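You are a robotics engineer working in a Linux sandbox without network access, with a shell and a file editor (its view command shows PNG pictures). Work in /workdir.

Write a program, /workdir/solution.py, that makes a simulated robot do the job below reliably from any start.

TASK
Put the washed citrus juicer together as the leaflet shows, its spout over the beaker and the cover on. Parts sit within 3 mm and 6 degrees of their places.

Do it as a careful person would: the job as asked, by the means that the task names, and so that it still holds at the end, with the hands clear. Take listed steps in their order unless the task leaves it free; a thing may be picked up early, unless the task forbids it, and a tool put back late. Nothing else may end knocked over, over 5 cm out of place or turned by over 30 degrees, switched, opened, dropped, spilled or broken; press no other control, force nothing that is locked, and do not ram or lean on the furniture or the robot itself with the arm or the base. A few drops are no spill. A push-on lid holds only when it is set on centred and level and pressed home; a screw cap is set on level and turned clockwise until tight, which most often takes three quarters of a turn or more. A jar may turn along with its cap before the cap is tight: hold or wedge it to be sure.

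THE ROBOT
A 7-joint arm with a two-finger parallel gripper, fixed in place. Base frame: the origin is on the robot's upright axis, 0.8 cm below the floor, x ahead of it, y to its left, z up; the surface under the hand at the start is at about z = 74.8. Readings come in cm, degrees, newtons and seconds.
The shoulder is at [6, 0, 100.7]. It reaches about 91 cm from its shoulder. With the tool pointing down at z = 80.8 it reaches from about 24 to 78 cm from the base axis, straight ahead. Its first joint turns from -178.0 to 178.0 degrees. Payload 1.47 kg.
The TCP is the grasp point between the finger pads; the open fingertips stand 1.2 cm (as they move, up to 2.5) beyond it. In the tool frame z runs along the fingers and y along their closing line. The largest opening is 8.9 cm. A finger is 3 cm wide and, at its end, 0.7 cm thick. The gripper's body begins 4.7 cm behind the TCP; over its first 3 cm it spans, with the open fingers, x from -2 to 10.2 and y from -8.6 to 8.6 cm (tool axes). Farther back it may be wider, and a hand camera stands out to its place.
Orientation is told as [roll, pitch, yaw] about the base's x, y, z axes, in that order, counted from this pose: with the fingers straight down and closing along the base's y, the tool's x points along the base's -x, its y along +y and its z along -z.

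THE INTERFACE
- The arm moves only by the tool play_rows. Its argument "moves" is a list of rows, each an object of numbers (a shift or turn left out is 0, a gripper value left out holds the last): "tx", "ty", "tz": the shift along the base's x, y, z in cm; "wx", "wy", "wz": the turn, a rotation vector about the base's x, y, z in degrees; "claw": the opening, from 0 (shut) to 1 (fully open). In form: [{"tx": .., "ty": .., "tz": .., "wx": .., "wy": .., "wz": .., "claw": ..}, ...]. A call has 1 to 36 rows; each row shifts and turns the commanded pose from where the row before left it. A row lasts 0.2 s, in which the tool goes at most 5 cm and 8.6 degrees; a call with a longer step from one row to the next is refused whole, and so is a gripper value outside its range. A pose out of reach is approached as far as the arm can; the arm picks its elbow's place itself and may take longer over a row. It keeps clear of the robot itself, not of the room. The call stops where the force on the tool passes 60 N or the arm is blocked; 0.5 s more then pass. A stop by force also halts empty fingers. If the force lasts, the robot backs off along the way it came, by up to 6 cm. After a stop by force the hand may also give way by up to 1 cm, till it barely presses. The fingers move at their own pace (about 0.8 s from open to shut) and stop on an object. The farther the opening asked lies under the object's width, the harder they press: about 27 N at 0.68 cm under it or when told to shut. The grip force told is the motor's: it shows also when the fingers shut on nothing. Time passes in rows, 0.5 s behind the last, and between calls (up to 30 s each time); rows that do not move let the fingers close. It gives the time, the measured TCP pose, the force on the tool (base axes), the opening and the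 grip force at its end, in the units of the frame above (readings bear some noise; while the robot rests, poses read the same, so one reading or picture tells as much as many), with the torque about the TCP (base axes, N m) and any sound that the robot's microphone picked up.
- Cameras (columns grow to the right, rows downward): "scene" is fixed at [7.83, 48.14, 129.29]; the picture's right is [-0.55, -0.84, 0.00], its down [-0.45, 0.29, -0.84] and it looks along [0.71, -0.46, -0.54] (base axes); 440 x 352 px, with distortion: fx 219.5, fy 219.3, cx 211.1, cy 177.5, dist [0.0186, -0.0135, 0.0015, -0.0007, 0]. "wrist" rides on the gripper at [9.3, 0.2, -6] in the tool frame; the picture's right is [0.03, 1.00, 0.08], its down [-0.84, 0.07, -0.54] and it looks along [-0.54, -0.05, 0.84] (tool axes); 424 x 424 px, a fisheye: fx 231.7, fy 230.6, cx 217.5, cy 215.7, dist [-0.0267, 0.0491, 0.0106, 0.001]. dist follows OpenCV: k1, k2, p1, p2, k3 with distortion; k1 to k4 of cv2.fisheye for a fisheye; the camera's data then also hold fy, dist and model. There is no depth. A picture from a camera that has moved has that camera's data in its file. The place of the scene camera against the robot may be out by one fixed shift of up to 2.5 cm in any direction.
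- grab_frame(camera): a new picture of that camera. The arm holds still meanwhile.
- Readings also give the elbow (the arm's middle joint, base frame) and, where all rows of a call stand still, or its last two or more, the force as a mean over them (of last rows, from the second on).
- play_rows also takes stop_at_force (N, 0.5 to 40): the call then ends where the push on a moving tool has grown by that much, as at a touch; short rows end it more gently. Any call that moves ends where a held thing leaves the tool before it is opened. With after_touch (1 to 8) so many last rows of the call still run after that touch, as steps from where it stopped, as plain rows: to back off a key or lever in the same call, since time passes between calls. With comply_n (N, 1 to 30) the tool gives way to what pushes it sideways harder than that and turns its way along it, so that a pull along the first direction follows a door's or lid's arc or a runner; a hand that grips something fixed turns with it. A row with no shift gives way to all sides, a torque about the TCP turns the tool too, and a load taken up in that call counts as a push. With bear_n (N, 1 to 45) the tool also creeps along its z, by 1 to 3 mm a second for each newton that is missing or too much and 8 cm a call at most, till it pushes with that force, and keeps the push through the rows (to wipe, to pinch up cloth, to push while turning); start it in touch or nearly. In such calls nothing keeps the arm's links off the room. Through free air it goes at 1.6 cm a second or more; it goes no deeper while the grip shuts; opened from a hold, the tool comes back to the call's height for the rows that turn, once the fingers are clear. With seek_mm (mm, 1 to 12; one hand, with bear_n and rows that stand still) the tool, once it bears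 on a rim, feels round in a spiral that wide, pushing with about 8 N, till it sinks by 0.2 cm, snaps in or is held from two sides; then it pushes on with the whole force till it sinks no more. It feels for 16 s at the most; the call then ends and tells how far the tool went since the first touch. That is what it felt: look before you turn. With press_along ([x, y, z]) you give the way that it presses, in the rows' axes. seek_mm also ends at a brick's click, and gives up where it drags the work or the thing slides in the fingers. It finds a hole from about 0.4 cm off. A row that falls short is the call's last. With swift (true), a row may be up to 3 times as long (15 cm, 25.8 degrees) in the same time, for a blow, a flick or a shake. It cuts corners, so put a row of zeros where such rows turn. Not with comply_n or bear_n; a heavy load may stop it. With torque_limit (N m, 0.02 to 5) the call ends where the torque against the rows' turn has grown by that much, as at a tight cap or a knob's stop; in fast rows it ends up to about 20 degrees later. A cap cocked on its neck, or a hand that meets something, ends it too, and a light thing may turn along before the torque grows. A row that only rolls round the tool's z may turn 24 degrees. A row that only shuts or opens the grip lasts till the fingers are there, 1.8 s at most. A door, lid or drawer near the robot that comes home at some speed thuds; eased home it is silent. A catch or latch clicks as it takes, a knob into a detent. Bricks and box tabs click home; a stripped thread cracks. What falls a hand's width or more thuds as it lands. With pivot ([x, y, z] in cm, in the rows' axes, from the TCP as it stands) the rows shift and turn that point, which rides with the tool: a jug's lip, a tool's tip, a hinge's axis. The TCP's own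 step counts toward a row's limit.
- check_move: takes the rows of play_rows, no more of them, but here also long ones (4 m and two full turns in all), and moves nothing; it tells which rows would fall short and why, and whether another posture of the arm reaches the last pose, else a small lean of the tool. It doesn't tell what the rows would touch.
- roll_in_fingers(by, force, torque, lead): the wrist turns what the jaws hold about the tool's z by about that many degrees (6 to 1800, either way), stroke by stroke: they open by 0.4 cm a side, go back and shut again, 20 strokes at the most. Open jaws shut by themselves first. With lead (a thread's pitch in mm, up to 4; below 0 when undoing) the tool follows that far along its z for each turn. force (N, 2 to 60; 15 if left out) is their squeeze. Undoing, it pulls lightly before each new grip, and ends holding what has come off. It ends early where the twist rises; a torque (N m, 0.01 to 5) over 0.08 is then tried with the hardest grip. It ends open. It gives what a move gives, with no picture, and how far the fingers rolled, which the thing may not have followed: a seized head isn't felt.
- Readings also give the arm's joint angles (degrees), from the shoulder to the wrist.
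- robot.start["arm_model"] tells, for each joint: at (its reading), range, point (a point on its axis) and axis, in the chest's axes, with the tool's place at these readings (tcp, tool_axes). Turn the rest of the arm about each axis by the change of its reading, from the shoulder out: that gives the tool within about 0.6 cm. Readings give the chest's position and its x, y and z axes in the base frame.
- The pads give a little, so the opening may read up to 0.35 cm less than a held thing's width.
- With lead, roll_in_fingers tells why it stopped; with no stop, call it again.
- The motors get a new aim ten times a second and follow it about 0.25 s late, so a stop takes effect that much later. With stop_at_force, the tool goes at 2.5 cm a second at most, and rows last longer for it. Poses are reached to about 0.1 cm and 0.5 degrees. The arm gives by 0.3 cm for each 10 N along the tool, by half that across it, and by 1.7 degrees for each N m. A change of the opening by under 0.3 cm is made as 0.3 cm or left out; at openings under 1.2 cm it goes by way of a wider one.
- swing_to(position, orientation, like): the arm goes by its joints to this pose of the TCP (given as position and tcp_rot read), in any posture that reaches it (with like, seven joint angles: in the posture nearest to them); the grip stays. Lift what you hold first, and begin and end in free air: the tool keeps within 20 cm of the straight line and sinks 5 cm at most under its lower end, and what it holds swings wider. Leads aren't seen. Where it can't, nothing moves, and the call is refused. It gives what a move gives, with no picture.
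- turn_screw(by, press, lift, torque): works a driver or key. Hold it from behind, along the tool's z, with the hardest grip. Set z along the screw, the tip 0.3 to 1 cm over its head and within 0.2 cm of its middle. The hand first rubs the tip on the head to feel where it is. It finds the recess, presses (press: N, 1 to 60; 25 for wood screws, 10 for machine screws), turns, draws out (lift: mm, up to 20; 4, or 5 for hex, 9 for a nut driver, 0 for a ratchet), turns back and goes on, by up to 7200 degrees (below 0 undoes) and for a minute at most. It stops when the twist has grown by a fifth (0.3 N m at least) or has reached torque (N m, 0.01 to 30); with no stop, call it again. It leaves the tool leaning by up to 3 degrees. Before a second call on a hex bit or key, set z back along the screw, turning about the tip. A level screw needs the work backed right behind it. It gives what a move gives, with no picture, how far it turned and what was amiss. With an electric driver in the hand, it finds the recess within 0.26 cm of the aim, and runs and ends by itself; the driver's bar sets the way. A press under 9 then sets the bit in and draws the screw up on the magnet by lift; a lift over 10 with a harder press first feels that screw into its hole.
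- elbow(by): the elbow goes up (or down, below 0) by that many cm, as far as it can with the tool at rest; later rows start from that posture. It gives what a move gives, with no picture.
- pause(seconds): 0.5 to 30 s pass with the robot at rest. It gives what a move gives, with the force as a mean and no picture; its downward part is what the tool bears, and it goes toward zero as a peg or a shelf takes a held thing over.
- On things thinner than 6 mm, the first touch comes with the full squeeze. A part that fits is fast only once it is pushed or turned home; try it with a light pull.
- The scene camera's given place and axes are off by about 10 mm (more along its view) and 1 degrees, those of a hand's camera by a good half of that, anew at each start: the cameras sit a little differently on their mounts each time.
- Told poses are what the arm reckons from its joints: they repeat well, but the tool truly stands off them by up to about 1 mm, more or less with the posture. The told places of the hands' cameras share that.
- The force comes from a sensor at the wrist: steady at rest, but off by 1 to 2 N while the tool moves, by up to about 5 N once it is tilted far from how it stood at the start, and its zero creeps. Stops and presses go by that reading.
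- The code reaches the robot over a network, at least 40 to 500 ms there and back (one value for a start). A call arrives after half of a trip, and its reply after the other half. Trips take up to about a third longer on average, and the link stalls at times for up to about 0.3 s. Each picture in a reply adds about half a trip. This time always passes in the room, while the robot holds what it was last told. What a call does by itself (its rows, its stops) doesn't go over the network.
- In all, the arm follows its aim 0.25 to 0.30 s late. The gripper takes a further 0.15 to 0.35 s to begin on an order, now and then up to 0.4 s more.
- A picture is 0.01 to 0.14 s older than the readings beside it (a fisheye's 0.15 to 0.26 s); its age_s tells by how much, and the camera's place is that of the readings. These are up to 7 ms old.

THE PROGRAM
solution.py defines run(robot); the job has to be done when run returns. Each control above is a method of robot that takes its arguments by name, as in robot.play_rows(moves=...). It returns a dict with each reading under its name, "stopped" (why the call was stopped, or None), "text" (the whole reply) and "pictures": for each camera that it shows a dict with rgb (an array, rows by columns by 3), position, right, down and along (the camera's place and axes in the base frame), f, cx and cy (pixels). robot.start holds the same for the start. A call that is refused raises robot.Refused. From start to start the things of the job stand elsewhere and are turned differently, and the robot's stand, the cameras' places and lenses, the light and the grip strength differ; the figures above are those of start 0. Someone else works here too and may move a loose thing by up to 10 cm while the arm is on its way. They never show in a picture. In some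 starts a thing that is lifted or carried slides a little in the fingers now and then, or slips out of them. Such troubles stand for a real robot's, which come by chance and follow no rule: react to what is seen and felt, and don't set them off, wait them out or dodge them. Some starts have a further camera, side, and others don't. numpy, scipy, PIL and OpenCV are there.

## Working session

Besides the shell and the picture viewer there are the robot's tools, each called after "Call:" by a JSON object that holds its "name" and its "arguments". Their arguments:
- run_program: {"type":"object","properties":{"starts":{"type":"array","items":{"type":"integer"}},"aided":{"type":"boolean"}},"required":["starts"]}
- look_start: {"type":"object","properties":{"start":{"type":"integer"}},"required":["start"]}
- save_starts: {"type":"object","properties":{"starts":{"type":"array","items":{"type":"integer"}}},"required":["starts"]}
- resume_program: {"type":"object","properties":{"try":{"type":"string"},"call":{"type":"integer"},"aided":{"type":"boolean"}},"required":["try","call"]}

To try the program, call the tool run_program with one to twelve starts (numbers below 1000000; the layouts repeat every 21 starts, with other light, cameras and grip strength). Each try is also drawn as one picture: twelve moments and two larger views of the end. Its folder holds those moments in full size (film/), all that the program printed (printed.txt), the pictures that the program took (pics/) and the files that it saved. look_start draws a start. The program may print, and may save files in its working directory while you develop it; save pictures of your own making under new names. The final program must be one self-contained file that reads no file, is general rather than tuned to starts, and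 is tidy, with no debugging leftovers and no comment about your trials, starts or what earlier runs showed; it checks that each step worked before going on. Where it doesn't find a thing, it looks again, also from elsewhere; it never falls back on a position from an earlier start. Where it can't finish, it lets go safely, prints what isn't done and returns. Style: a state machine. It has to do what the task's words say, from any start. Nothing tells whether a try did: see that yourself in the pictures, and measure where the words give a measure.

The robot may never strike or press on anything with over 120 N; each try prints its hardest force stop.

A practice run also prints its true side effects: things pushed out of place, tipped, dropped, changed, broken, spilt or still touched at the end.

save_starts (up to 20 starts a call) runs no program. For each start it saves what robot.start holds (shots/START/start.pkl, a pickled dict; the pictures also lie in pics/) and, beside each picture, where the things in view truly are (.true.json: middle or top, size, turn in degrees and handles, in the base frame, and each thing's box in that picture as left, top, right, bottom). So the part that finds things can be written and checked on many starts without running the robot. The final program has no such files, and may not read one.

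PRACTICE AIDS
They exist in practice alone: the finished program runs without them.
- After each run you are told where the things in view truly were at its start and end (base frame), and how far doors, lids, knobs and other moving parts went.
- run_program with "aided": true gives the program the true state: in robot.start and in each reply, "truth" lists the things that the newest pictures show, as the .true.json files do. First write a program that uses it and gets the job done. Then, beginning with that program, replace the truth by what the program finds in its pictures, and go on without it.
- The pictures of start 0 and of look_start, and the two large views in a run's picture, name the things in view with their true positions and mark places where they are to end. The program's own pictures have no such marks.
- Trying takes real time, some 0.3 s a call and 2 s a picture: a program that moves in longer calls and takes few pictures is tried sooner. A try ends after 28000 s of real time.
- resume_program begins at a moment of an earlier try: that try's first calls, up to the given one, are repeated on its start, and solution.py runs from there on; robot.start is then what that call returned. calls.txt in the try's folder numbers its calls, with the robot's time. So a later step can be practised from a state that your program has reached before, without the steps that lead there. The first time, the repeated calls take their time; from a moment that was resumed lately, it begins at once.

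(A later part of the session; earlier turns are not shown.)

```bash
cd /workdir && wc -l src/*.py && cat src/f_job.py
```

```text
  103 src/a_geometry.py
  300 src/b_shapes.py
  367 src/c_vision.py
  146 src/d_arm.py
  260 src/e_bench.py
  557 src/f_job.py
 1733 total

# ---------------------------------------------------------------------------------------------
# The parts, in the leaflet's order; measures at nominal size
# ---------------------------------------------------------------------------------------------

GUIDED = (0.4, 4.5)         # a part that its seat guides can only seem to be off, by this much


@dataclass
class Grasp:
    pose: np.ndarray        # of the tool, in the part's frame
    width: float
    cost: float


@dataclass
class Hold:
    """A way to hold an upright part."""
    width: float            # between the pads
    tips: float             # height of the fingertips above its foot
    pivot: float            # height at which tilted fingers cross its middle
    tilt: int = 20          # at most
    headings: range = range(0, 360, 15)     # of the camera's side, in the part's frame
    walls: tuple = (0.0,)   # how far to the side the wall stands, if it is pinched by that
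    cost: float = 0.0

    def grasps(self, scale):
        for tilt, heading, side in product(range(0, self.tilt + 1, 10), self.headings, self.walls):
            slant = np.radians(tilt)
            depth = ((self.pivot - self.tips) * scale - 1.45 * np.sin(slant)) / np.cos(slant)
            pose = (turn(Z * heading) @ shift(0, side * scale, self.pivot * scale)
                    @ tool_axes(0, tilt) @ shift(z=depth - fingertip(self.width * scale)))
            yield Grasp(pose, self.width * scale, self.cost + 0.08 * tilt)


@dataclass
class Part:
    name: str
    base: str               # what it is lined up with
    seat: tuple             # y and z of its foot in the motor's frame
    entry: float            # how far above its seat it first meets what it fits
    period: float           # the turn after which it fits again; 0 if any turn fits
    holds: list
    sink: float = 0.0       # how far it has to slide down by itself, beyond the fingers' reach
    gap: float = 0.3        # how far above that it may seem to be when it is home
    play: tuple = GUIDED    # by what shift and turn it may seem off its place


PARTS = [
    Part("drip pan", "motor", (-11.15, 0.68), 0.6, 90,
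         [Hold(7.7, 0.65, 1.8, 20, range(0, 360, 90)),
          Hold(0.25, 0.65, 1.3, 20, range(0, 360, 90), (-3.75, 3.75), cost=7)]),
    Part("drip grid", "motor", (-11.15, 1.06), 1.4, 180,
         [Hold(7.0, 1.42, 3.0, 20, range(90, 360, 180)),
          Hold(0.27, 1.42, 2.2, 20, range(90, 360, 180), (-3.35, 3.35), cost=7)]),
    Part("juice beaker", "drip grid", (-11.15, 2.08), 1.8, 0, [Hold(5.2, 3.5, 5.5, 30)],
         play=(0.18, 4.5)),
    Part("drive shaft", "motor", (0, 9.85), 1.4, 60, [Hold(SHAFT_FLATS, 5.1, 6.5, 30)]),
    Part("juice bowl", "motor", (0, 9.87), 1.4, 360,
         [Hold(0.48, 2.7, 3.9, 40, range(-165, -74, 15), (5.95,)),      # with the spout in view
          Hold(0.48, 2.7, 3.9, 40, range(-105, -14, 15), (-5.95,)),
          Hold(0.48, 2.7, 3.9, 40, walls=(-5.95, 5.95), cost=3)], play=(0.4, 3.0)),
    Part("pulp strainer", "juice bowl", (0, 11.27), 3.6, 0,
         [Hold(0.48, 0.6, 1.4, walls=(-5.53, 5.53))], sink=3.05),
    Part("small reamer", "drive shaft", (0, 14.77), 1.8, 60, [Hold(3.57, 0.06, 2.5)]),
    Part("large reamer", "small reamer", (0, 14.73), 2.0, 45, [Hold(5.43, 0.06, 2.5)]),
    Part("dust cover", "juice bowl", (0, 13.97), 0.9, 0, [Hold(2.4, 6.42, 8.4, 40)],
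         gap=0.48, play=(0.2, 4.5)),
]
SEATS = {"motor": (0, 0), **{part.name: part.seat for part in PARTS}}
MOTOR_STUB = Hold(0.8, 10.1, 11.0, 0, range(30, 360, 60))
SPOUT = (0, -9.2, 10.1)     # where the fingertips straddle it, in the motor's frame
SPOUT_WIDTH = 1.76


# ---------------------------------------------------------------------------------------------
# The job
# ---------------------------------------------------------------------------------------------

NOMINAL_TABLE = 74.5        # only a first guess for the search, which fits the height
TROUBLES_ALLOWED = 8        # for each part
LONGEST_SLIDE = 0.7         # a part that slides farther in the fingers is grasped anew
LONGEST_DRAW = 4.5          # how far the motor may be moved from its place


class Job:
    """The state machine.  Each state is a method that returns the next one, or None at the end.

    find_motor > calibrate_camera > survey, then for each part
    approach > take > carry > fit_in > square_up > let_go > inspect, and at last withdraw.
    Any trouble leads to recover, and from there to find_part, find_juicer or put_back.
    """

    def __init__(self, robot):
        self.robot, self.arm = robot, Arm(robot)
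        self.bench = Bench(self.arm, robot.start)
        self.troubles = 0
        self.motor_views = []
        self.places = []                    # where parts are looked for
        self.last_seen = None               # where the part in turn was
        self.taken_from = None              # its pose before it was lifted
        self.bumps = []                     # tool poses at which taking it failed
        self.overreach = np.zeros(3)        # by how much the motor's tongue is out of easy reach
        self.grasp, self.spin = None, 0
        self.spout_in_line = False
        self.opening = FULL_OPENING

    def run(self):
        state = self.find_motor
        while state:
            trace("STATE", state.__name__, self.part.name if self.left else "", tag=True)  # DEV
            try:
                state = state()
            except (Trouble, self.robot.Refused) as trouble:
                print(f"{state.__name__}: {trouble}")
                trace("TROUBLE", state.__name__, trouble)  # DEV
                self.troubles += 1
                state = self.recover if self.troubles <= TROUBLES_ALLOWED + 3 else None
        if self.left:
            print("Not done: " + ", ".join(part.name for part in self.left))
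        elif not self.spout_in_line:
            print("Not done: the spout does not stand straight over the beaker")
        else:
            print("The juicer is put together.")

    @property
    def left(self):
        return [part for part in PARTS if part.name not in self.bench.seated]

    @property
    def part(self):
        return self.left[0]

    @property
    def scale(self):
        return self.bench.motor.scale

    def seat(self, spin, above=0.0):
        """The part in turn where it belongs, or by a nominal height above that."""
        motor, base = self.bench.motor, self.bench.things[self.part.base]
        off_centre = origin(base.pose) - transform(motor.frame, (0, *SEATS[self.part.base]))
        place = (np.r_[0, self.part.seat] + Z * above) * self.scale
        pose = shift(*off_centre[:2]) @ motor.pose @ shift(*place) @ turn(Z * spin)
        return Thing(SHAPES[self.part.name], pose, self.scale)

    def best_spin(self, grasp, width):
        """The least awkward of the turns at which the part fits, after its awkwardness."""
        def awkwardness(spin):
            thing, name = self.seat(spin, self.part.sink + 0.3), self.part.name
            tightness = self.bench.tightness(thing.pose @ grasp, width, name)[0]
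            if np.isinf(tightness):
                return np.inf
            return tightness + self.bench.strain(thing.pose @ grasp, thing, name)

        return min((awkwardness(spin), spin) for spin in range(0, 360, self.part.period or 30))

    def search_missing(self, views, place):
        for part in sorted(self.left, key=lambda part: -SHAPES[part.name].girth):
            if part.name not in self.bench.things:
                self.bench.search(part.name, views, place)

    def watch_load(self):
        """Takes a picture, and makes sure by it and by the squeeze that the part is held."""
        view = self.bench.look()
        if not (self.arm.squeezing and self.bench.track_load(view)):
            raise Trouble(f"the {self.part.name} has slipped")
        return view

    # States: finding things

    def find_motor(self):
        """Gets a rough idea of the motor's place; each new try looks from somewhere else."""
        bench = self.bench
        if self.troubles:
            place = bench.kinematics.shoulder + 55 * direction(wrap(35 * self.troubles - 35, 110))
            views = [bench.look_at(np.r_[place[:2], NOMINAL_TABLE], 0, 20, 42),
                     View(self.robot.grab_frame(camera="scene")["pictures"]["scene"])]
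        else:
            pictures = self.robot.start["pictures"]
            views = [View(pictures["wrist"], self.arm.hand), View(pictures["scene"])]
        score, motor = max((bench.search_motor(view, NOMINAL_TABLE) for view in views), key=first)
        trace("motor", round(score, 2), thing=("motor", motor))  # DEV
        if score < 0.85 * SHAPES["motor"].proof:
            raise Trouble("the motor is not to be seen")
        bench.things["motor"] = motor
        return self.calibrate_camera

    def calibrate_camera(self):
        bench = self.bench
        views = [bench.look_at(bench.motor.middle, *vantage)
                 for vantage in ((125, 0, 26), (0, 5, 32), (-125, 0, 24))]
        mount = rough_mount(views)
        for view in views:
            view.set_mount(mount)
        motor = home_in(bench.motor, views, 4.5, 0.5, turns=range(0, 360, 10), rise=4)
        motor, mount = calibrate(motor, views, mount, (10, 7, 5, 4, 3, 2, 2, 2))
        trace("calibrate", mount, [round(support(motor, [view]), 2) for view in views], thing=("motor", motor))  # DEV
        if min(support(motor, [view]) for view in views) < motor.shape.proof:
            raise Trouble("the motor is not where it seemed to be")
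        bench.things["motor"], bench.mount, self.motor_views = motor, mount, views
        return self.survey

    def survey(self):
        """Finds the parts and their trays on both sides of the motor."""
        bench, shoulder = self.bench, self.bench.kinematics.shoulder
        azimuth = bearing(bench.motor.middle - shoulder)
        places = [shoulder + distance * direction(azimuth + side) for distance, side in
                  ((65, 27), (65, -27), (55, 0), (45, 45), (45, -45))]
        sights = [bench.look_over(place) for place in places[:2]]
        views = [view for view in sum(sights, []) if support(bench.motor, [view]) > 0.5]
        bench.things["motor"], bench.mount = calibrate(bench.motor, self.motor_views + views,
                                                       bench.mount, (3, 2, 2, 2))
        trace("calibrate", bench.mount, len(views), bench.motor.scale, thing=("motor", bench.motor))  # DEV
        trays = []
        for place, views in zip(places, sights):
            for view in views:
                view.set_mount(bench.mount)
            known = list(bench.things)
            self.search_missing(views, place)
            if len(bench.others(*known)) > 1:
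                trays.append(search_tray(views, bench.others(*known), bench.table))
        bench.trays, self.places = trays, places
        bench.explored = np.vstack([shoulder] + [thing.corners for thing in bench.things.values()])
        over_tongue = shift(*origin(self.seat(0, 10).pose)) @ tool_axes(0)
        self.troubles = 0
        self.overreach = origin(over_tongue) - origin(bench.kinematics.drawn_in(over_tongue, 44))
        return self.find_part

    def find_part(self):
        """Looks for missing parts, first where one was last seen and then all over the table."""
        bench = self.bench
        for place in ([] if self.last_seen is None else [self.last_seen]) + self.places:
            if all(part.name in bench.things for part in self.left):
                break
            views = bench.look_over(place, 15 * ((1 + self.troubles) % 3))
            bench.forget_moved(views)
            self.search_missing(views, place)
        if self.part.name not in bench.things:
            self.troubles += 2
            raise Trouble(f"the {self.part.name} is not to be seen")
        return self.draw_motor if self.overreach.any() else self.approach

    def find_juicer(self):
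        """Finds the juicer again after it was moved."""
        bench = self.bench
        views, others = [], bench.others("motor", *bench.seated)
        for vantage in ((110, 0, 30), (0, 10, 34), (-110, 0, 30)):
            views.append(bench.look_at(bench.motor.middle, *vantage))
            others += [bench.held] if bench.load else []
        seen = home_in(bench.juicer, views, 12, 0.5, others, span(40, 8), rise=0, aloft=True)
        trace("refound", round(support(seen, views, others, True), 2), thing=("motor", seen))  # DEV
        if support(seen, views, others, aloft=True) < seen.shape.check:
            raise Trouble("the juicer is not to be seen")
        bench.move_juicer(seen.pose)
        if bench.load:
            return self.carry
        return self.find_part if self.left else self.check_spout

    def draw_motor(self):
        """Draws the motor a little nearer by its stub, so that the hand reaches over its tongue."""
        arm, bench = self.arm, self.bench
        grasp = min(MOTOR_STUB.grasps(self.scale),
                    key=lambda grasp: bench.strain(bench.motor.pose @ grasp.pose, bench.motor, "motor"))
        bench.travel(bench.motor.pose @ grasp.pose)
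        if not bench.track_juicer(bench.look()):
            self.troubles += 1
            return self.find_juicer
        self.opening = grasp.width + 1.5
        arm.open_to(self.opening)
        if not bench.descend(bench.motor.pose @ grasp.pose):
            raise Trouble("the hand met something at the motor")
        arm.open_to(0)
        if abs(arm.opening - grasp.width) > 0.35:
            raise Trouble("the fingers did not close on the motor's stub")
        start, draw = arm.aim, shift(*-unit(self.overreach) * LONGEST_DRAW)
        arm.feel(shift(z=0.25) @ start, shift(z=0.25) @ draw @ start, stride=0.2, force=30)
        arm.give_way()
        bench.move_juicer(shift(*(origin(arm.pose) - origin(start))[:2]) @ bench.motor.pose)
        self.overreach = np.zeros(3)
        self.clear_hand(self.opening)
        return self.find_juicer

    # States: one part

    def approach(self):
        """Chooses a grasp that suits both the part's place and its seat, and goes above it."""
        bench, part = self.bench, self.part
        self.last_seen = bench.things[part.name].middle
        if part.name == "juice bowl":
            bench.track_part(part.name, bench.look_down_on(bench.things[part.name]))
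        thing, picks = bench.things[part.name], []
        for grasp in (grasp for hold in part.holds for grasp in hold.grasps(self.scale)):
            pose = thing.pose @ grasp.pose
            cost, opening = bench.tightness(pose, grasp.width, part.name)
            if np.isfinite(cost):
                bumps = sum(norm(origin(pose) - origin(bump)) < 2 and abs(pose[:, 1] @ bump[:, 1]) > 0.9
                            for bump in self.bumps)
                picks.append((cost + grasp.cost + 15 * bumps + bench.strain(pose, thing, part.name),
                              grasp, opening))
        least = np.inf
        for cost, grasp, opening in sorted(picks, key=first):
            if cost >= least:
                break
            cost += self.best_spin(grasp.pose, grasp.width)[0]
            if cost < least:
                least, self.grasp, self.opening = cost, grasp, opening
        if np.isinf(least):
            raise Trouble(f"there is no way to take the {part.name}")
        trace("plan", part.name, round(least, 1), "tilt", round(180 - lean(self.grasp.pose)), "width", round(self.grasp.width, 1), self.opening)  # DEV
        bench.travel(thing.pose @ self.grasp.pose)
        view = bench.look()
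        if not self.aim_at_part(view) or bench.forget_moved([view]):
            raise Trouble("things are not as they seemed")
        self.arm.open_to(self.opening)
        return self.take

    def aim_at_part(self, view):
        """Follows the part with the chosen grasp; tells whether that still holds."""
        bench, name = self.bench, self.part.name
        before = bench.things[name].pose
        bench.track_part(name, view)
        turned = yaw(inv(before) @ bench.things[name].pose)
        if name not in SQUARE:
            self.grasp = replace(self.grasp, pose=turn(Z * -turned) @ self.grasp.pose)
        return self.part.period < 360 or abs(turned) < 8

    def lower_to_part(self, height):
        """Goes down to that height above the grasp; gives the part as it is seen from there."""
        bench, name = self.bench, self.part.name
        pose = bench.things[name].pose @ self.grasp.pose
        if not bench.descend(shift(z=height) @ pose):
            self.bumps.append(pose)
            raise Trouble(f"the hand met something at the {name}")
        if not self.aim_at_part(bench.look()):
            raise Trouble(f"the {name} is not turned as it seemed")
        return bench.things[name]

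    def take(self):
        arm, bench, name = self.arm, self.bench, self.part.name
        thing = bench.things[name]
        thing = self.lower_to_part(thing.top + 1 - bench.underside(thing.pose @ self.grasp.pose))
        if norm(self.lower_to_part(0).middle - thing.middle) > 0.45:
            raise Trouble(f"the {name} has moved")
        if name == "drive shaft":
            thing = self.square_to_flats(thing)
        arm.open_to(self.grasp.width - 0.7)
        if not arm.squeezing or abs(arm.opening - self.grasp.width) > 0.35:
            self.bumps.append(arm.pose)
            raise Trouble(f"the fingers did not close on the {name}")
        hold = inv(arm.pose) @ thing.pose
        hold[1, 3] = inv(self.grasp.pose)[1, 3]
        bench.load, self.taken_from = bench.things.pop(name).at(hold), thing.pose
        trace("width", name, round(arm.opening - self.grasp.width, 2))  # DEV
        return self.carry

    def square_to_flats(self, shaft):
        """Gauges the shaft's hexagon from three sides, and turns the fingers onto two flats."""
        arm, start, widths = self.arm, self.arm.aim, []

        def turn_fingers(angle):
            if not arm.feel(shaft.pose @ turn(Z * angle) @ inv(shaft.pose) @ start):
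                raise Trouble("the hand met something at the drive shaft")

        probes, flats = np.array([0, 20, -20]), span(30, 0.5)
        for angle in probes:
            turn_fingers(angle)
            arm.open_to(0.3)
            widths.append(arm.opening)
            arm.open_to(2.5)
        expected = (SHAFT_FLATS * self.scale / np.cos(np.pi / 6)
                    * np.cos(np.radians(30 - abs(wrap(probes - flats[:, None], 60)))))
        turn_fingers(flats[(expected - widths).std(axis=1).argmin()])
        return shaft.at(shaft.pose @ turn(Z * bearing((inv(shaft.pose) @ arm.pose)[:3, 1])))

    def carry(self):
        bench, part = self.bench, self.part
        bench.rise()
        self.watch_load()
        if (bench.load.pose @ self.grasp.pose)[2, 3] > LONGEST_SLIDE:
            self.troubles += 1
            return self.put_back
        awkwardness, self.spin = self.best_spin(inv(bench.load.pose), self.grasp.width)
        if np.isinf(awkwardness):
            raise Trouble(f"the {part.name} cannot be set down as it is held")
        bench.travel(self.seat(self.spin).pose @ inv(bench.load.pose))
        if not bench.track_juicer(self.watch_load(), bench.held):
            raise Trouble("the juicer is not where it was")
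        if not bench.descend(self.seat(self.spin, part.entry + 1).pose @ inv(bench.load.pose)):
            raise Trouble(f"the {part.name} met something on its way down")
        return self.fit_in

    def fit_in(self):
        """Lowers the part until it bears; if that is too early, feels round for its seat.

        Feeling round would turn the bowl, so what goes onto that is first tried without.
        """
        arm, bench, part = self.arm, self.bench, self.part
        bench.track_juicer(self.watch_load(), bench.held)
        home = self.seat(self.spin, part.sink).foot

        def gap():
            held = bench.held
            return held.pose[2, 3] + held.shape.girth * np.sin(np.radians(lean(held.pose))) / 2 - home

        for offset in [np.zeros(3)] + [0.25 * direction(angle) for angle in (90, 210, 330)]:
            clear = self.seat(self.spin, part.entry + 0.35).pose @ shift(*offset) @ inv(bench.load.pose)
            arm.move(shift(z=max(clear[2, 3] - arm.aim[2, 3], 0)) @ arm.aim, clear, stride=0.5)
            for seeking in (False, True)[:1 if part.base == "juice bowl" and self.troubles < 2 else 2]:
                if seeking:
                    arm.seek()
                depth = max(bench.held.pose[2, 3] - home, 0) + (0 if part.sink else 0.8)
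                bears = not arm.feel(shift(z=-depth) @ arm.aim, stride=0.15, force=3)
                self.watch_load()
                trace("gap", part.name, round(gap(), 2), offset, seeking, thing=(part.name, bench.held), rel=part)  # DEV
                if gap() < part.gap and (bears or part.sink):
                    return self.square_up
        raise Trouble(f"the {part.name} does not go home")

    def square_up(self):
        """Takes out the twist that a part may have got in the fingers.

        That of the shaft cannot be seen, so it is set midway between its stops on the stub.
        """
        arm, bench = self.arm, self.bench
        seat, axis = self.seat(self.spin).pose, origin(bench.held.pose)
        stops = []
        for way in (1, -1, 1, -1) if self.part.name == "drive shaft" else ():
            arm.turn_to_stop(axis, way)
            stops.append(yaw(inv(seat) @ bench.held.pose))
            if np.ptp(stops) > 0.8 * SHAFT_PLAY:
                break
        twist = (min(stops, default=0) + max(stops, default=0)) / 2 - yaw(inv(seat) @ bench.held.pose)
        if self.part.period and abs(twist) > 1.8:
            trace("twist", round(twist, 1), np.round(stops, 1))  # DEV
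            lift, goal = shift(z=0.25), about(axis, turn(Z * twist)) @ arm.aim
            if not arm.feel(lift @ arm.aim, lift @ goal, force=8):
                raise Trouble(f"the {self.part.name} does not turn into line")
            arm.feel(goal, stride=0.15, force=3)
        return self.let_go

    def let_go(self):
        self.release()
        return self.inspect

    def release(self):
        bench = self.bench
        bench.things[self.part.name], self.last_seen = bench.held, bench.held.middle
        bench.load = None
        self.clear_hand(self.arm.opening + 1)

    def clear_hand(self, opening):
        """Opens the fingers that far, goes up, and opens them fully."""
        self.arm.open_to(opening)
        self.bench.rise()
        self.arm.open_to(FULL_OPENING)

    def inspect(self):
        """Checks that the part sits in its place, from more sides if one view leaves a doubt."""
        bench, part = self.bench, self.part
        bench.things.pop(part.name)
        views = [bench.look()]
        bench.track_juicer(views[0], self.seat(self.spin))
        seat, others = self.seat(self.spin), bench.others()
        bench.things[part.name] = seat
        if part.name in ("juice bowl", "dust cover"):
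            views.append(bench.look_down_on(seat))
        play = np.minimum(np.multiply(part.play, 1 + 0.07 * self.troubles), GUIDED)
        for side in (70, -70, None):
            seen = best_turn(seat, views, others, aloft=True) if part.name == "juice bowl" else seat
            seen = fit(seen, views, [0.3, 0.3, 0, 0, 0, 3], others, aloft=True, windows=(3, 2, 2, 2))
            off = inv(seat.pose) @ seen.pose
            there = support(seen, views, others, aloft=True) > seen.shape.check
            trace("placed", part.name, len(views), round(support(seen, views, others, True), 2), origin(off)[:2], round(yaw(off), 1), round(turn_evidence(seen, views, others, True)), thing=(part.name, seen), rel=part)  # DEV
            if there and norm(origin(off)) < play[0] and abs(yaw(off)) < play[1]:
                bench.things[part.name] = seat.at(halfway(seat.pose, seen.pose))
                bench.seated.append(part.name)
                self.troubles, self.bumps, self.last_seen = 0, [], None
                return self.find_part if self.left else self.check_spout
            if side:
                views.append(bench.look_at(seat.middle, side, 15, 21))
        bench.things[part.name], bench.sightings[part.name] = seen, views
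        if not there:
            bench.things.pop(part.name)
        raise Trouble(f"the {part.name} does not sit in its place")

    # States: the end

    def check_spout(self):
        """The bowl turns easily, so the later parts may have taken its spout off the beaker."""
        bench = self.bench
        if not hasattr(self, "tested"): self.tested = 1; return self.turn_spout(10)  # DEV
        views = [bench.look_down_on(bench.things["juice bowl"])]
        if not bench.track_juicer(views[0]):
            raise Trouble("the juicer is not where it was")
        others = bench.others("juice bowl")
        bowl = best_turn(bench.things["juice bowl"], views, others, aloft=True)
        bowl = fit(bowl, views, [0, 0, 0, 0, 0, 3], others, aloft=True, windows=(3, 2, 2))
        bench.things["juice bowl"] = bowl
        self.spout_in_line = abs(yaw(inv(bench.motor.pose) @ bowl.pose)) < 3.5
        trace("spout", round(yaw(inv(bench.motor.pose) @ bowl.pose), 1), round(turn_evidence(bowl, views, others, True)), thing=("juice bowl", bowl), rel=PARTS[4])  # DEV
        return self.withdraw if self.spout_in_line or self.troubles > 2 else self.turn_spout

    def turn_spout(self, wrong=0):
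        """Sets the open fingers about the spout's right place and sweeps it there by shutting them."""
        arm, bench = self.arm, self.bench
        self.troubles += 1
        width = SPOUT_WIDTH * self.scale + 0.15
        pose = (bench.motor.pose @ shift(*np.multiply(SPOUT, self.scale)) @ tool_axes(-90)
                @ shift(z=-fingertip(width)))
        pose = about(origin(bench.motor.pose), turn(Z * wrong)) @ pose  # DEV
        bench.travel(pose)
        if not bench.descend(pose):
            raise Trouble("the hand met something at the spout")
        arm.open_to(width, rows=15)
        self.clear_hand(width + 2)
        return self.check_spout

    def withdraw(self):
        self.bench.rise(headroom=10)

    # States: after a trouble

    def recover(self):
        arm, bench = self.arm, self.bench
        giving_up = self.troubles > TROUBLES_ALLOWED
        if not self.places:
            return None if giving_up else self.find_motor
        if bench.load:
            seen = bench.track_load(bench.look())
            if arm.squeezing and seen and self.troubles % 3 and not giving_up:
                return self.find_juicer
            if arm.squeezing and (seen or arm.opening > 0.1):
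                return self.put_back
            self.last_seen, bench.load = bench.held.middle, None
        self.clear_hand(max(arm.opening, self.opening))
        if giving_up:
            return self.withdraw
        if not self.left:
            return self.find_juicer
        bench.forget_moved([bench.look()])
        return self.find_part

    def put_back(self):
        """Sets the part down where it was taken from, to look at it and grasp it anew."""
        bench = self.bench
        pose = self.taken_from @ inv(bench.load.pose)
        bench.travel(pose)
        if bench.descend(shift(z=1) @ pose):
            self.arm.feel(shift(z=-0.5) @ pose, stride=0.15, force=3)
        self.release()
        bench.things.pop(self.part.name)
        self.bumps.append(pose)
        return self.withdraw if self.troubles > TROUBLES_ALLOWED else self.find_part


def run(robot):
    Job(robot).run()
```

```bash
cd /workdir && cat src/e_bench.py && cat tools/mk.sh && cat tools/dev.py
```

```text
# ---------------------------------------------------------------------------------------------
# The bench: what stands where, and how the hand gets about over it
# ---------------------------------------------------------------------------------------------

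HEADROOM = 3.0              # between the highest thing and whatever travels over it
SQUARE = ("drip pan", "drip grid")
SLIP_DOUBT = (0.15, 0.15, 0.04, 0.01, 0.008, 0.004)     # per cm and degree, in the tool's axes


class Bench:
    def __init__(self, arm, start):
        self.arm, self.kinematics = arm, arm.kinematics
        self.things = {}                    # by name; a part that is lost or held is not here
        self.sightings = {}                 # the views that show a loose part at its place
        self.seated = []                    # the names of the parts that are on the motor
        self.trays = []
        self.load = None                    # what the fingers hold, in the tool frame
        self.explored = self.kinematics.shoulder[None]
        self.mount = np.zeros(6)
        self.camera = transform(inv(arm.pose), start["pictures"]["wrist"]["position"])
        self.fixed_cameras = [np.array(picture["position"])
                              for name, picture in start["pictures"].items() if name != "wrist"]

    @property
    def motor(self):
        return self.things["motor"]

    @property
    def juicer(self):
        return self.motor.joined([self.things[name] for name in self.seated])

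    @property
    def table(self):
        return self.motor.pose[2, 3]

    @property
    def held(self):
        return self.load.at(self.arm.pose @ self.load.pose)

    def others(self, *names):
        """All that stands on the table, but for the named things."""
        return [thing for name, thing in self.things.items() if name not in names] + self.trays

    def floor(self, point):
        """The height of the tray or the table under a point."""
        return self.table + TRAY_FLOOR * any(
            np.all(abs(tray.locate(point)[:2]) < tray.shape.corners.max(axis=0)[:2])
            for tray in self.trays)

    def move_juicer(self, pose):
        """Notes the motor's new pose; the parts on it go along."""
        change = pose @ inv(self.motor.pose)
        for name in ["motor"] + self.seated:
            self.things[name] = self.things[name].at(change @ self.things[name].pose)

    # Getting about

    def underside(self, pose):
        """The height of the lowest point of the hand and its load."""
        points = hand_points(2.0)
        if self.load:
            points = np.vstack([points, self.load.corners])
        return transform(pose, points)[:, 2].min()

    def ascent(self, pose, headroom=HEADROOM):
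        """The way up from a pose until all is cleared; it bends inward where the reach ends."""
        top = max((thing.top for thing in self.things.values()), default=0)
        rise = max(0, top + headroom - self.underside(pose))
        return [self.kinematics.drawn_in(shift(z=height) @ pose)
                for height in np.linspace(0, rise, 2 + int(rise / 2.5))[1:]]

    def rise(self, headroom=HEADROOM):
        way = self.ascent(self.arm.aim, headroom)
        if way[-1][2, 3] > self.arm.aim[2, 3] + 0.3 and not self.arm.move(*way):
            raise Trouble("the hand was stopped on its way up")

    def travel(self, pose):
        """Goes up, and across to where the way down to the pose begins."""
        for headroom in (HEADROOM, HEADROOM + 6):
            self.rise(headroom)
            goal = self.ascent(pose, headroom)[-1]
            joints = self.kinematics.posture(goal)
            if joints is None:
                raise Trouble("no posture of the arm suits")
            heights = [self.underside(self.kinematics.forward(between)[0])
                       for between in np.linspace(self.arm.joints, joints, 12)]
            if min(heights) > min(heights[0], heights[-1]) - HEADROOM / 2:
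                break
        if not self.arm.swing(goal, joints):
            raise Trouble("the hand was stopped on its way across")

    def descend(self, pose):
        """Goes down to a pose, stopping at a touch; tells whether it arrived."""
        way = [stop for stop in self.ascent(pose)[::-1] if stop[2, 3] < self.arm.aim[2, 3] - 1]
        return self.arm.feel(*way, pose)

    def tightness(self, pose, width, name):
        """How close the hand comes to other things at this pose, and its best opening there."""
        def at(opening):
            points = transform(pose, np.vstack([hand_points(opening), hand_points(round(width, 1))]))
            rooms = {other: other.distance(points) for other in self.others(name)}
            if any(room < -0.15 and other not in self.trays for other, room in rooms.items()):
                return np.inf
            room = min(rooms.values())
            return 4 * max(1.2 - room, 0) + 100 * max(0.25 - room, 0) + 3 / (opening - width)

        openings = {min(round(width + spare, 1), FULL_OPENING) for spare in (1, 1.4, 2)}
        return min((at(opening), opening) for opening in openings)

    def strain(self, pose, thing, name):
        """How hard it is for the arm to lift a thing straight off, or lower it to, this pose."""
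        tops = [other.top for other in self.others(name)
                if norm((other.middle - thing.middle)[:2]) < other.size + thing.size + 3]
        above = shift(z=max(tops + [thing.foot + 1.5]) + 1.5 - thing.foot) @ pose
        postures = [self.kinematics.posture(end) for end in (pose, above)]
        if any(joints is None for joints in postures):
            return np.inf
        _, _, _, elbow, _, wrist, roll = abs(np.transpose(postures))
        sides = ConvexHull(self.explored[:, :2]).equations
        overhang = (transform(pose, hand_points(5.0))[:, :2] @ sides[:, :2].T + sides[:, 2]).max()
        forearm = transform(above, Z * np.arange(-30, 0, 5)[:, None])
        to_camera = min((norm(forearm - eye, axis=1).min() for eye in self.fixed_cameras), default=99)
        return np.maximum([0.3 * overhang, 0.5 * (16 - to_camera), 0.2 * (25 - wrist.min()),
                           0.05 * (55 - elbow.min()), 3 * (44 - elbow.min()),
                           0.002 * roll.max(), 0.06 * (roll.max() - 135)], 0).sum()

    # Looking

    def look(self):
        picture = self.arm.picture()
        return View(picture, self.arm.hand, self.mount)

    def look_at(self, point, side, tilt, distance):
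        """A view of the point, with the camera turned by `side` from the far side of the hand."""
        heading = bearing(self.kinematics.outward(point)) + side
        sight = self.camera + distance * unit(np.array([-0.45, 0, 0.9]))
        self.travel(shift(*point) @ tool_axes(heading, tilt) @ shift(*-sight))
        return self.look()

    def look_down_on(self, thing):
        """A view from straight above, a little toward the side of the spout."""
        return self.look_at(transform(thing.frame, (0, -4, 1)), 0, 27, 25)

    def look_over(self, point, variation=0):
        """Three views of the place about a point, with the hand kept on the motor's side."""
        outward = self.kinematics.outward
        side = 1 if np.cross(outward(point), outward(self.motor.middle))[2] > 0 else -1
        return [self.look_at(np.r_[point[:2], self.table + 2], side * (angle - variation), tilt, far)
                for angle, tilt, far in ((130, 0, 35), (70, 5, 33), (0, 32, 33))]

    def search_motor(self, view, table):
        """The best match for the motor in one view, with its support."""
        def in_reach(places):
            distance = norm(self.kinematics.outward(places), axis=-1)
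            return (distance > 25) & (distance < 82)

        motor = Thing(SHAPES["motor"], shift(self.kinematics.shoulder[0] + 25, 0, table), 1.03)
        found = [home_in(motor.at(shift(*peak)), [view], 1.5, 0.5, turns=range(0, 360, 15), rise=1)
                 for peak in ring_peaks(motor, [view], 75, 0.7, in_reach)[:4]]
        return max(((support(thing, [view]), thing) for thing in found), key=first, default=(0, None))

    def search(self, name, views, middle):
        """Looks for a loose part that stands upright about a place, and notes it if it is there."""
        shape, others = SHAPES[name], self.others()
        sought = Thing(shape, shift(*middle[:2], self.table + TRAY_FLOOR), self.motor.scale)

        def vacant(places):
            return np.all([norm((places - origin(other.pose))[..., :2], axis=-1)
                           > other.shape.girth + shape.girth - 1 for other in self.things.values()], 0)

        def settled(peak):
            turns = np.arange(0, shape.period, 7.5) if name in SQUARE else (0,)
            thing = home_in(sought.at(shift(*peak)), views, 3.6 if name in SQUARE else 1.2, 0.2,
                            others, turns, rise=0.2)
            expected = self.floor(origin(thing.pose)) if self.trays else sought.foot
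            stands = [fit(thing.at(shift(z=floor - thing.foot) @ thing.pose), views,
                          [1, 1, 0, 0, 0, 0], others) for floor in (sought.foot, self.table)]
            return max(((support(stand, views, others) - 0.25 * abs(stand.foot - expected), stand)
                        for stand in stands), key=first)

        peaks = ring_peaks(sought, views, 26, 0.3, vacant, others)
        for batch in (peaks[:3], peaks[3:7]):
            found = [settled(peak) for peak in batch]
            score, thing = max(found, key=first, default=(0, None))
            trace("search", name, np.round([f[0] for f in found], 2), thing=(name, thing))  # DEV
            if score > shape.proof:
                self.things[name] = thing if name in SQUARE else best_turn(thing, views, others)
                self.sightings[name] = list(views)
                return

    def forget_moved(self, views):
        """Forgets the loose parts that these views should show and do not; tells if there are any."""
        moved = []
        for name in set(self.things) - {"motor", *self.seated}:
            thing, others = self.things[name], self.others(name)
            clear = [view for view in views if norm(thing.middle - view.eye) < 42
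                     and outline(thing, view, others).share > 0.8]
            seen = fit(thing, clear, [0.3, 0.3, 0, 0, 0, 0], others)
            if clear and support(seen, clear, others) < 0.6 * thing.shape.check:
                trace("moved", name, round(support(seen, clear, others), 2), thing=(name, seen))  # DEV
                moved.append(self.things.pop(name))
        return bool(moved)

    def track_part(self, name, view):
        """Refines the pose of a loose part with a new view; forgets the part if it has gone."""
        thing, others = self.things.pop(name), self.others()
        seen = fit(thing, [view], [0.5, 0.5, 0, 0, 0, 3 * (name in SQUARE)], others)
        views = self.sightings[name] + [view]
        if thing.shape.period and name not in SQUARE:
            seen = fit(best_turn(seen, views, others), views, [0, 0, 0, 0, 0, 3], others, axes=seen.pose)
            seen = fit(seen, [view], [0.3, 0.3, 0, 0, 0, 0], others)
        score = max(support(seen, [view], others, aloft) for aloft in (False, True))
        trace("track", name, round(score, 2), origin(seen.pose) - origin(thing.pose), thing=(name, seen))  # DEV
        if score < thing.shape.check:
            raise Trouble(f"the {name} is not where it was")
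        self.things[name], self.sightings[name] = seen, views

    def track_juicer(self, view, *in_front):
        """Refines the juicer's pose with a new view; tells whether it still stands there."""
        juicer, others = self.juicer, self.others("motor", *self.seated) + list(in_front)
        if len(outline(juicer, view, others).points) < 100:
            return True
        seen = fit(juicer, [view], [0.5, 0.5, 0, 0, 0, 3], others, aloft=True)
        trace("juicer", round(support(seen, [view], others, True), 2), origin(seen.pose) - origin(juicer.pose), thing=("motor", seen))  # DEV
        if support(seen, [view], others, aloft=True) < juicer.shape.check:
            return False
        pushed = norm(seen.corners - juicer.corners, axis=1).max() > 0.4
        self.move_juicer(seen.pose if pushed else halfway(juicer.pose, seen.pose))
        return True

    def track_load(self, view):
        """Follows the load as it slides, twists or tips in the fingers; False if it is not there."""
        held, others = self.held, self.others()
        if outline(held, view, others).share < 0.2:
            return True
        pads = self.arm.pose @ shift(z=fingertip(self.arm.opening) - 0.5)

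        def slid(turns, across, spread):
            poses = [pads @ turn(vector) @ inv(pads) @ held.pose for vector in turns]
            slides = box(span(across, 0.15), [0], span(1.8, 0.15)) @ pads[:3, :3].T
            return fit(scan(held, [view], poses, slides, 0.15, others, aloft=True),
                       [view], spread, others, aloft=True, axes=pads)

        def merit(guess):
            change = inv(pads) @ guess.pose @ inv(held.pose) @ pads
            doubt = abs(np.r_[origin(change), rotation_vector(change)]) @ SLIP_DOUBT
            return support(guess, [view], others, aloft=True) - doubt

        guesses = [fit(held, [view], [0.3, 0.3, 0, 0, 0, 0], others, aloft=True),
                   slid(box([0], [0], span(9, 3)), 0, [0.2, 0.2, 0.5, 0, 0, 3]),
                   slid(box([0], span(24, 3), [0]), 0.9, [0.5, 0.2, 0.5, 2, 5, 2])]
        score, seen = max(((merit(guess) - 0.03 * rank, guess) for rank, guess in enumerate(guesses)),
                          key=first)
        trace("load", np.round([merit(g) for g in guesses], 2), origin(seen.pose) - origin(held.pose), thing=(None, seen))  # DEV
        if score < 0.7 * held.shape.check:
            return False
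        self.load = seen.at(inv(self.arm.pose) @ seen.pose)
        return True
cd /workdir; cat src/[a-z]_*.py tools/dev.py > solution.py; python -m py_compile solution.py


# ---- development only ----
import pickle, time, traceback
np.set_printoptions(suppress=True,precision=2,linewidth=200,legacy='1.25')
OUT=open('trace.txt','w');TAG=[''];LAST=[None]
def true_pose(n):
    T=SPY.truth;t=T.get('juicer motor' if n=='motor' else n)
    if not t or 'juicer motor' not in T:return None,None
    s=T['juicer motor']['size'][1]/22.2
    return shift(t['centre'][0],t['centre'][1],t['foot_top_z'][0])@turn(Z*t['yaw'])@shift(0,s*{'motor':4.3,'juice bowl':1.92}.get(n,0)),t
def trace(*a,thing=None,tag=False,rel=None):
    if tag:TAG[0]=' '.join(a[1:])
    if thing and thing[1]:
        n,th=thing;n=n or JOB.part.name;P,t=true_pose(n)
        if SPY.log:SPY.log[-1].setdefault('est',[]).append((a[0],n,th.pose))
        if P is not None:
            per={'drive shaft':60,'small reamer':60}.get(n,th.shape.period)
            d=origin(th.pose)-origin(P)
            a+=('| err',d,'tool',(d@JOB.arm.pose[:3,:3])[:2],'yaw %.1f'%(wrap(yaw(th.pose)-yaw(P),per) if per else 0),'tilt %.0f/%s'%(lean(th.pose),t['tilt']))
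        else:a+=('| at',origin(th.pose),'yaw %.1f lean %.1f'%(yaw(th.pose),lean(th.pose)))
    if rel and true_pose(rel.name)[0] is not None:
        M,t=true_pose('motor');P=inv(M)@true_pose(rel.name)[0];sc=t['size'][1]/22.2
        a+=('| TRUE rel',origin(P)/sc,'yaw %.1f'%wrap(yaw(P),rel.period or 360))
    print(*a,file=OUT,flush=True)
class Spy:
    def __init__(s,r):
        s._r=r;s.start=r.start;s.Refused=r.Refused;s.log=[];s.truth={};s.n=0;s._u(r.start)
    def _u(s,r):
        if 'position' in r:s.last=r
        for x in r.get('truth') or []: s.truth[x['name']]=x
        for c,p in (r.get('pictures') or {}).items():
            e=dict(tag='%d %s'%(s.n,TAG[0]),cam=c,pic=p,pos=s.last['position'],rot=s.last['tcp_rot'],grip=s.last['grip_width'],truth=dict(s.truth))
            if s.n:
                b=JOB.bench;e.update(mount=b.mount,things={n:(t.pose,t.scale) for n,t in b.things.items()},seated=list(b.seated),load=b.load.pose if b.load else None)
            s.log.append(e)
        return r
    def __getattr__(s,k):
        def f(**kw):
            s.n+=1;r=s._u(getattr(s._r,k)(**kw))
            if k=='grab_frame':trace('      #%d pic %d'%(s.n,len(s.log)-1))
            elif k!='check_move':
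                x={a:b for a,b in r.items() if a not in s.start and 'joints allow' not in a and 'stop' not in a and 'mean' not in a}
                if k!='pause' or x:trace('      #%d %s t%.0f'%(s.n,k[:5],r['time']),r['position'],r['tcp_rot'],'F',r['contact_force'],'T',r['torque'],'w',r['grip_width'],r['gripper_force'],'q',[round(x) for x in r['joint angles']],(r['stopped'] or '').replace('the force on the tool changed by as much as was asked','TOUCH')[:60],x or '')
            return r
        return f
def run(robot):
    global SPY,JOB
    SPY=Spy(robot)
    try:JOB=Job(SPY);JOB.run()
    finally:
        pickle.dump(SPY.log,open('log.pkl','wb'));trace('calls',SPY.n,'pics',len(SPY.log),'cpu',time.process_time())
```

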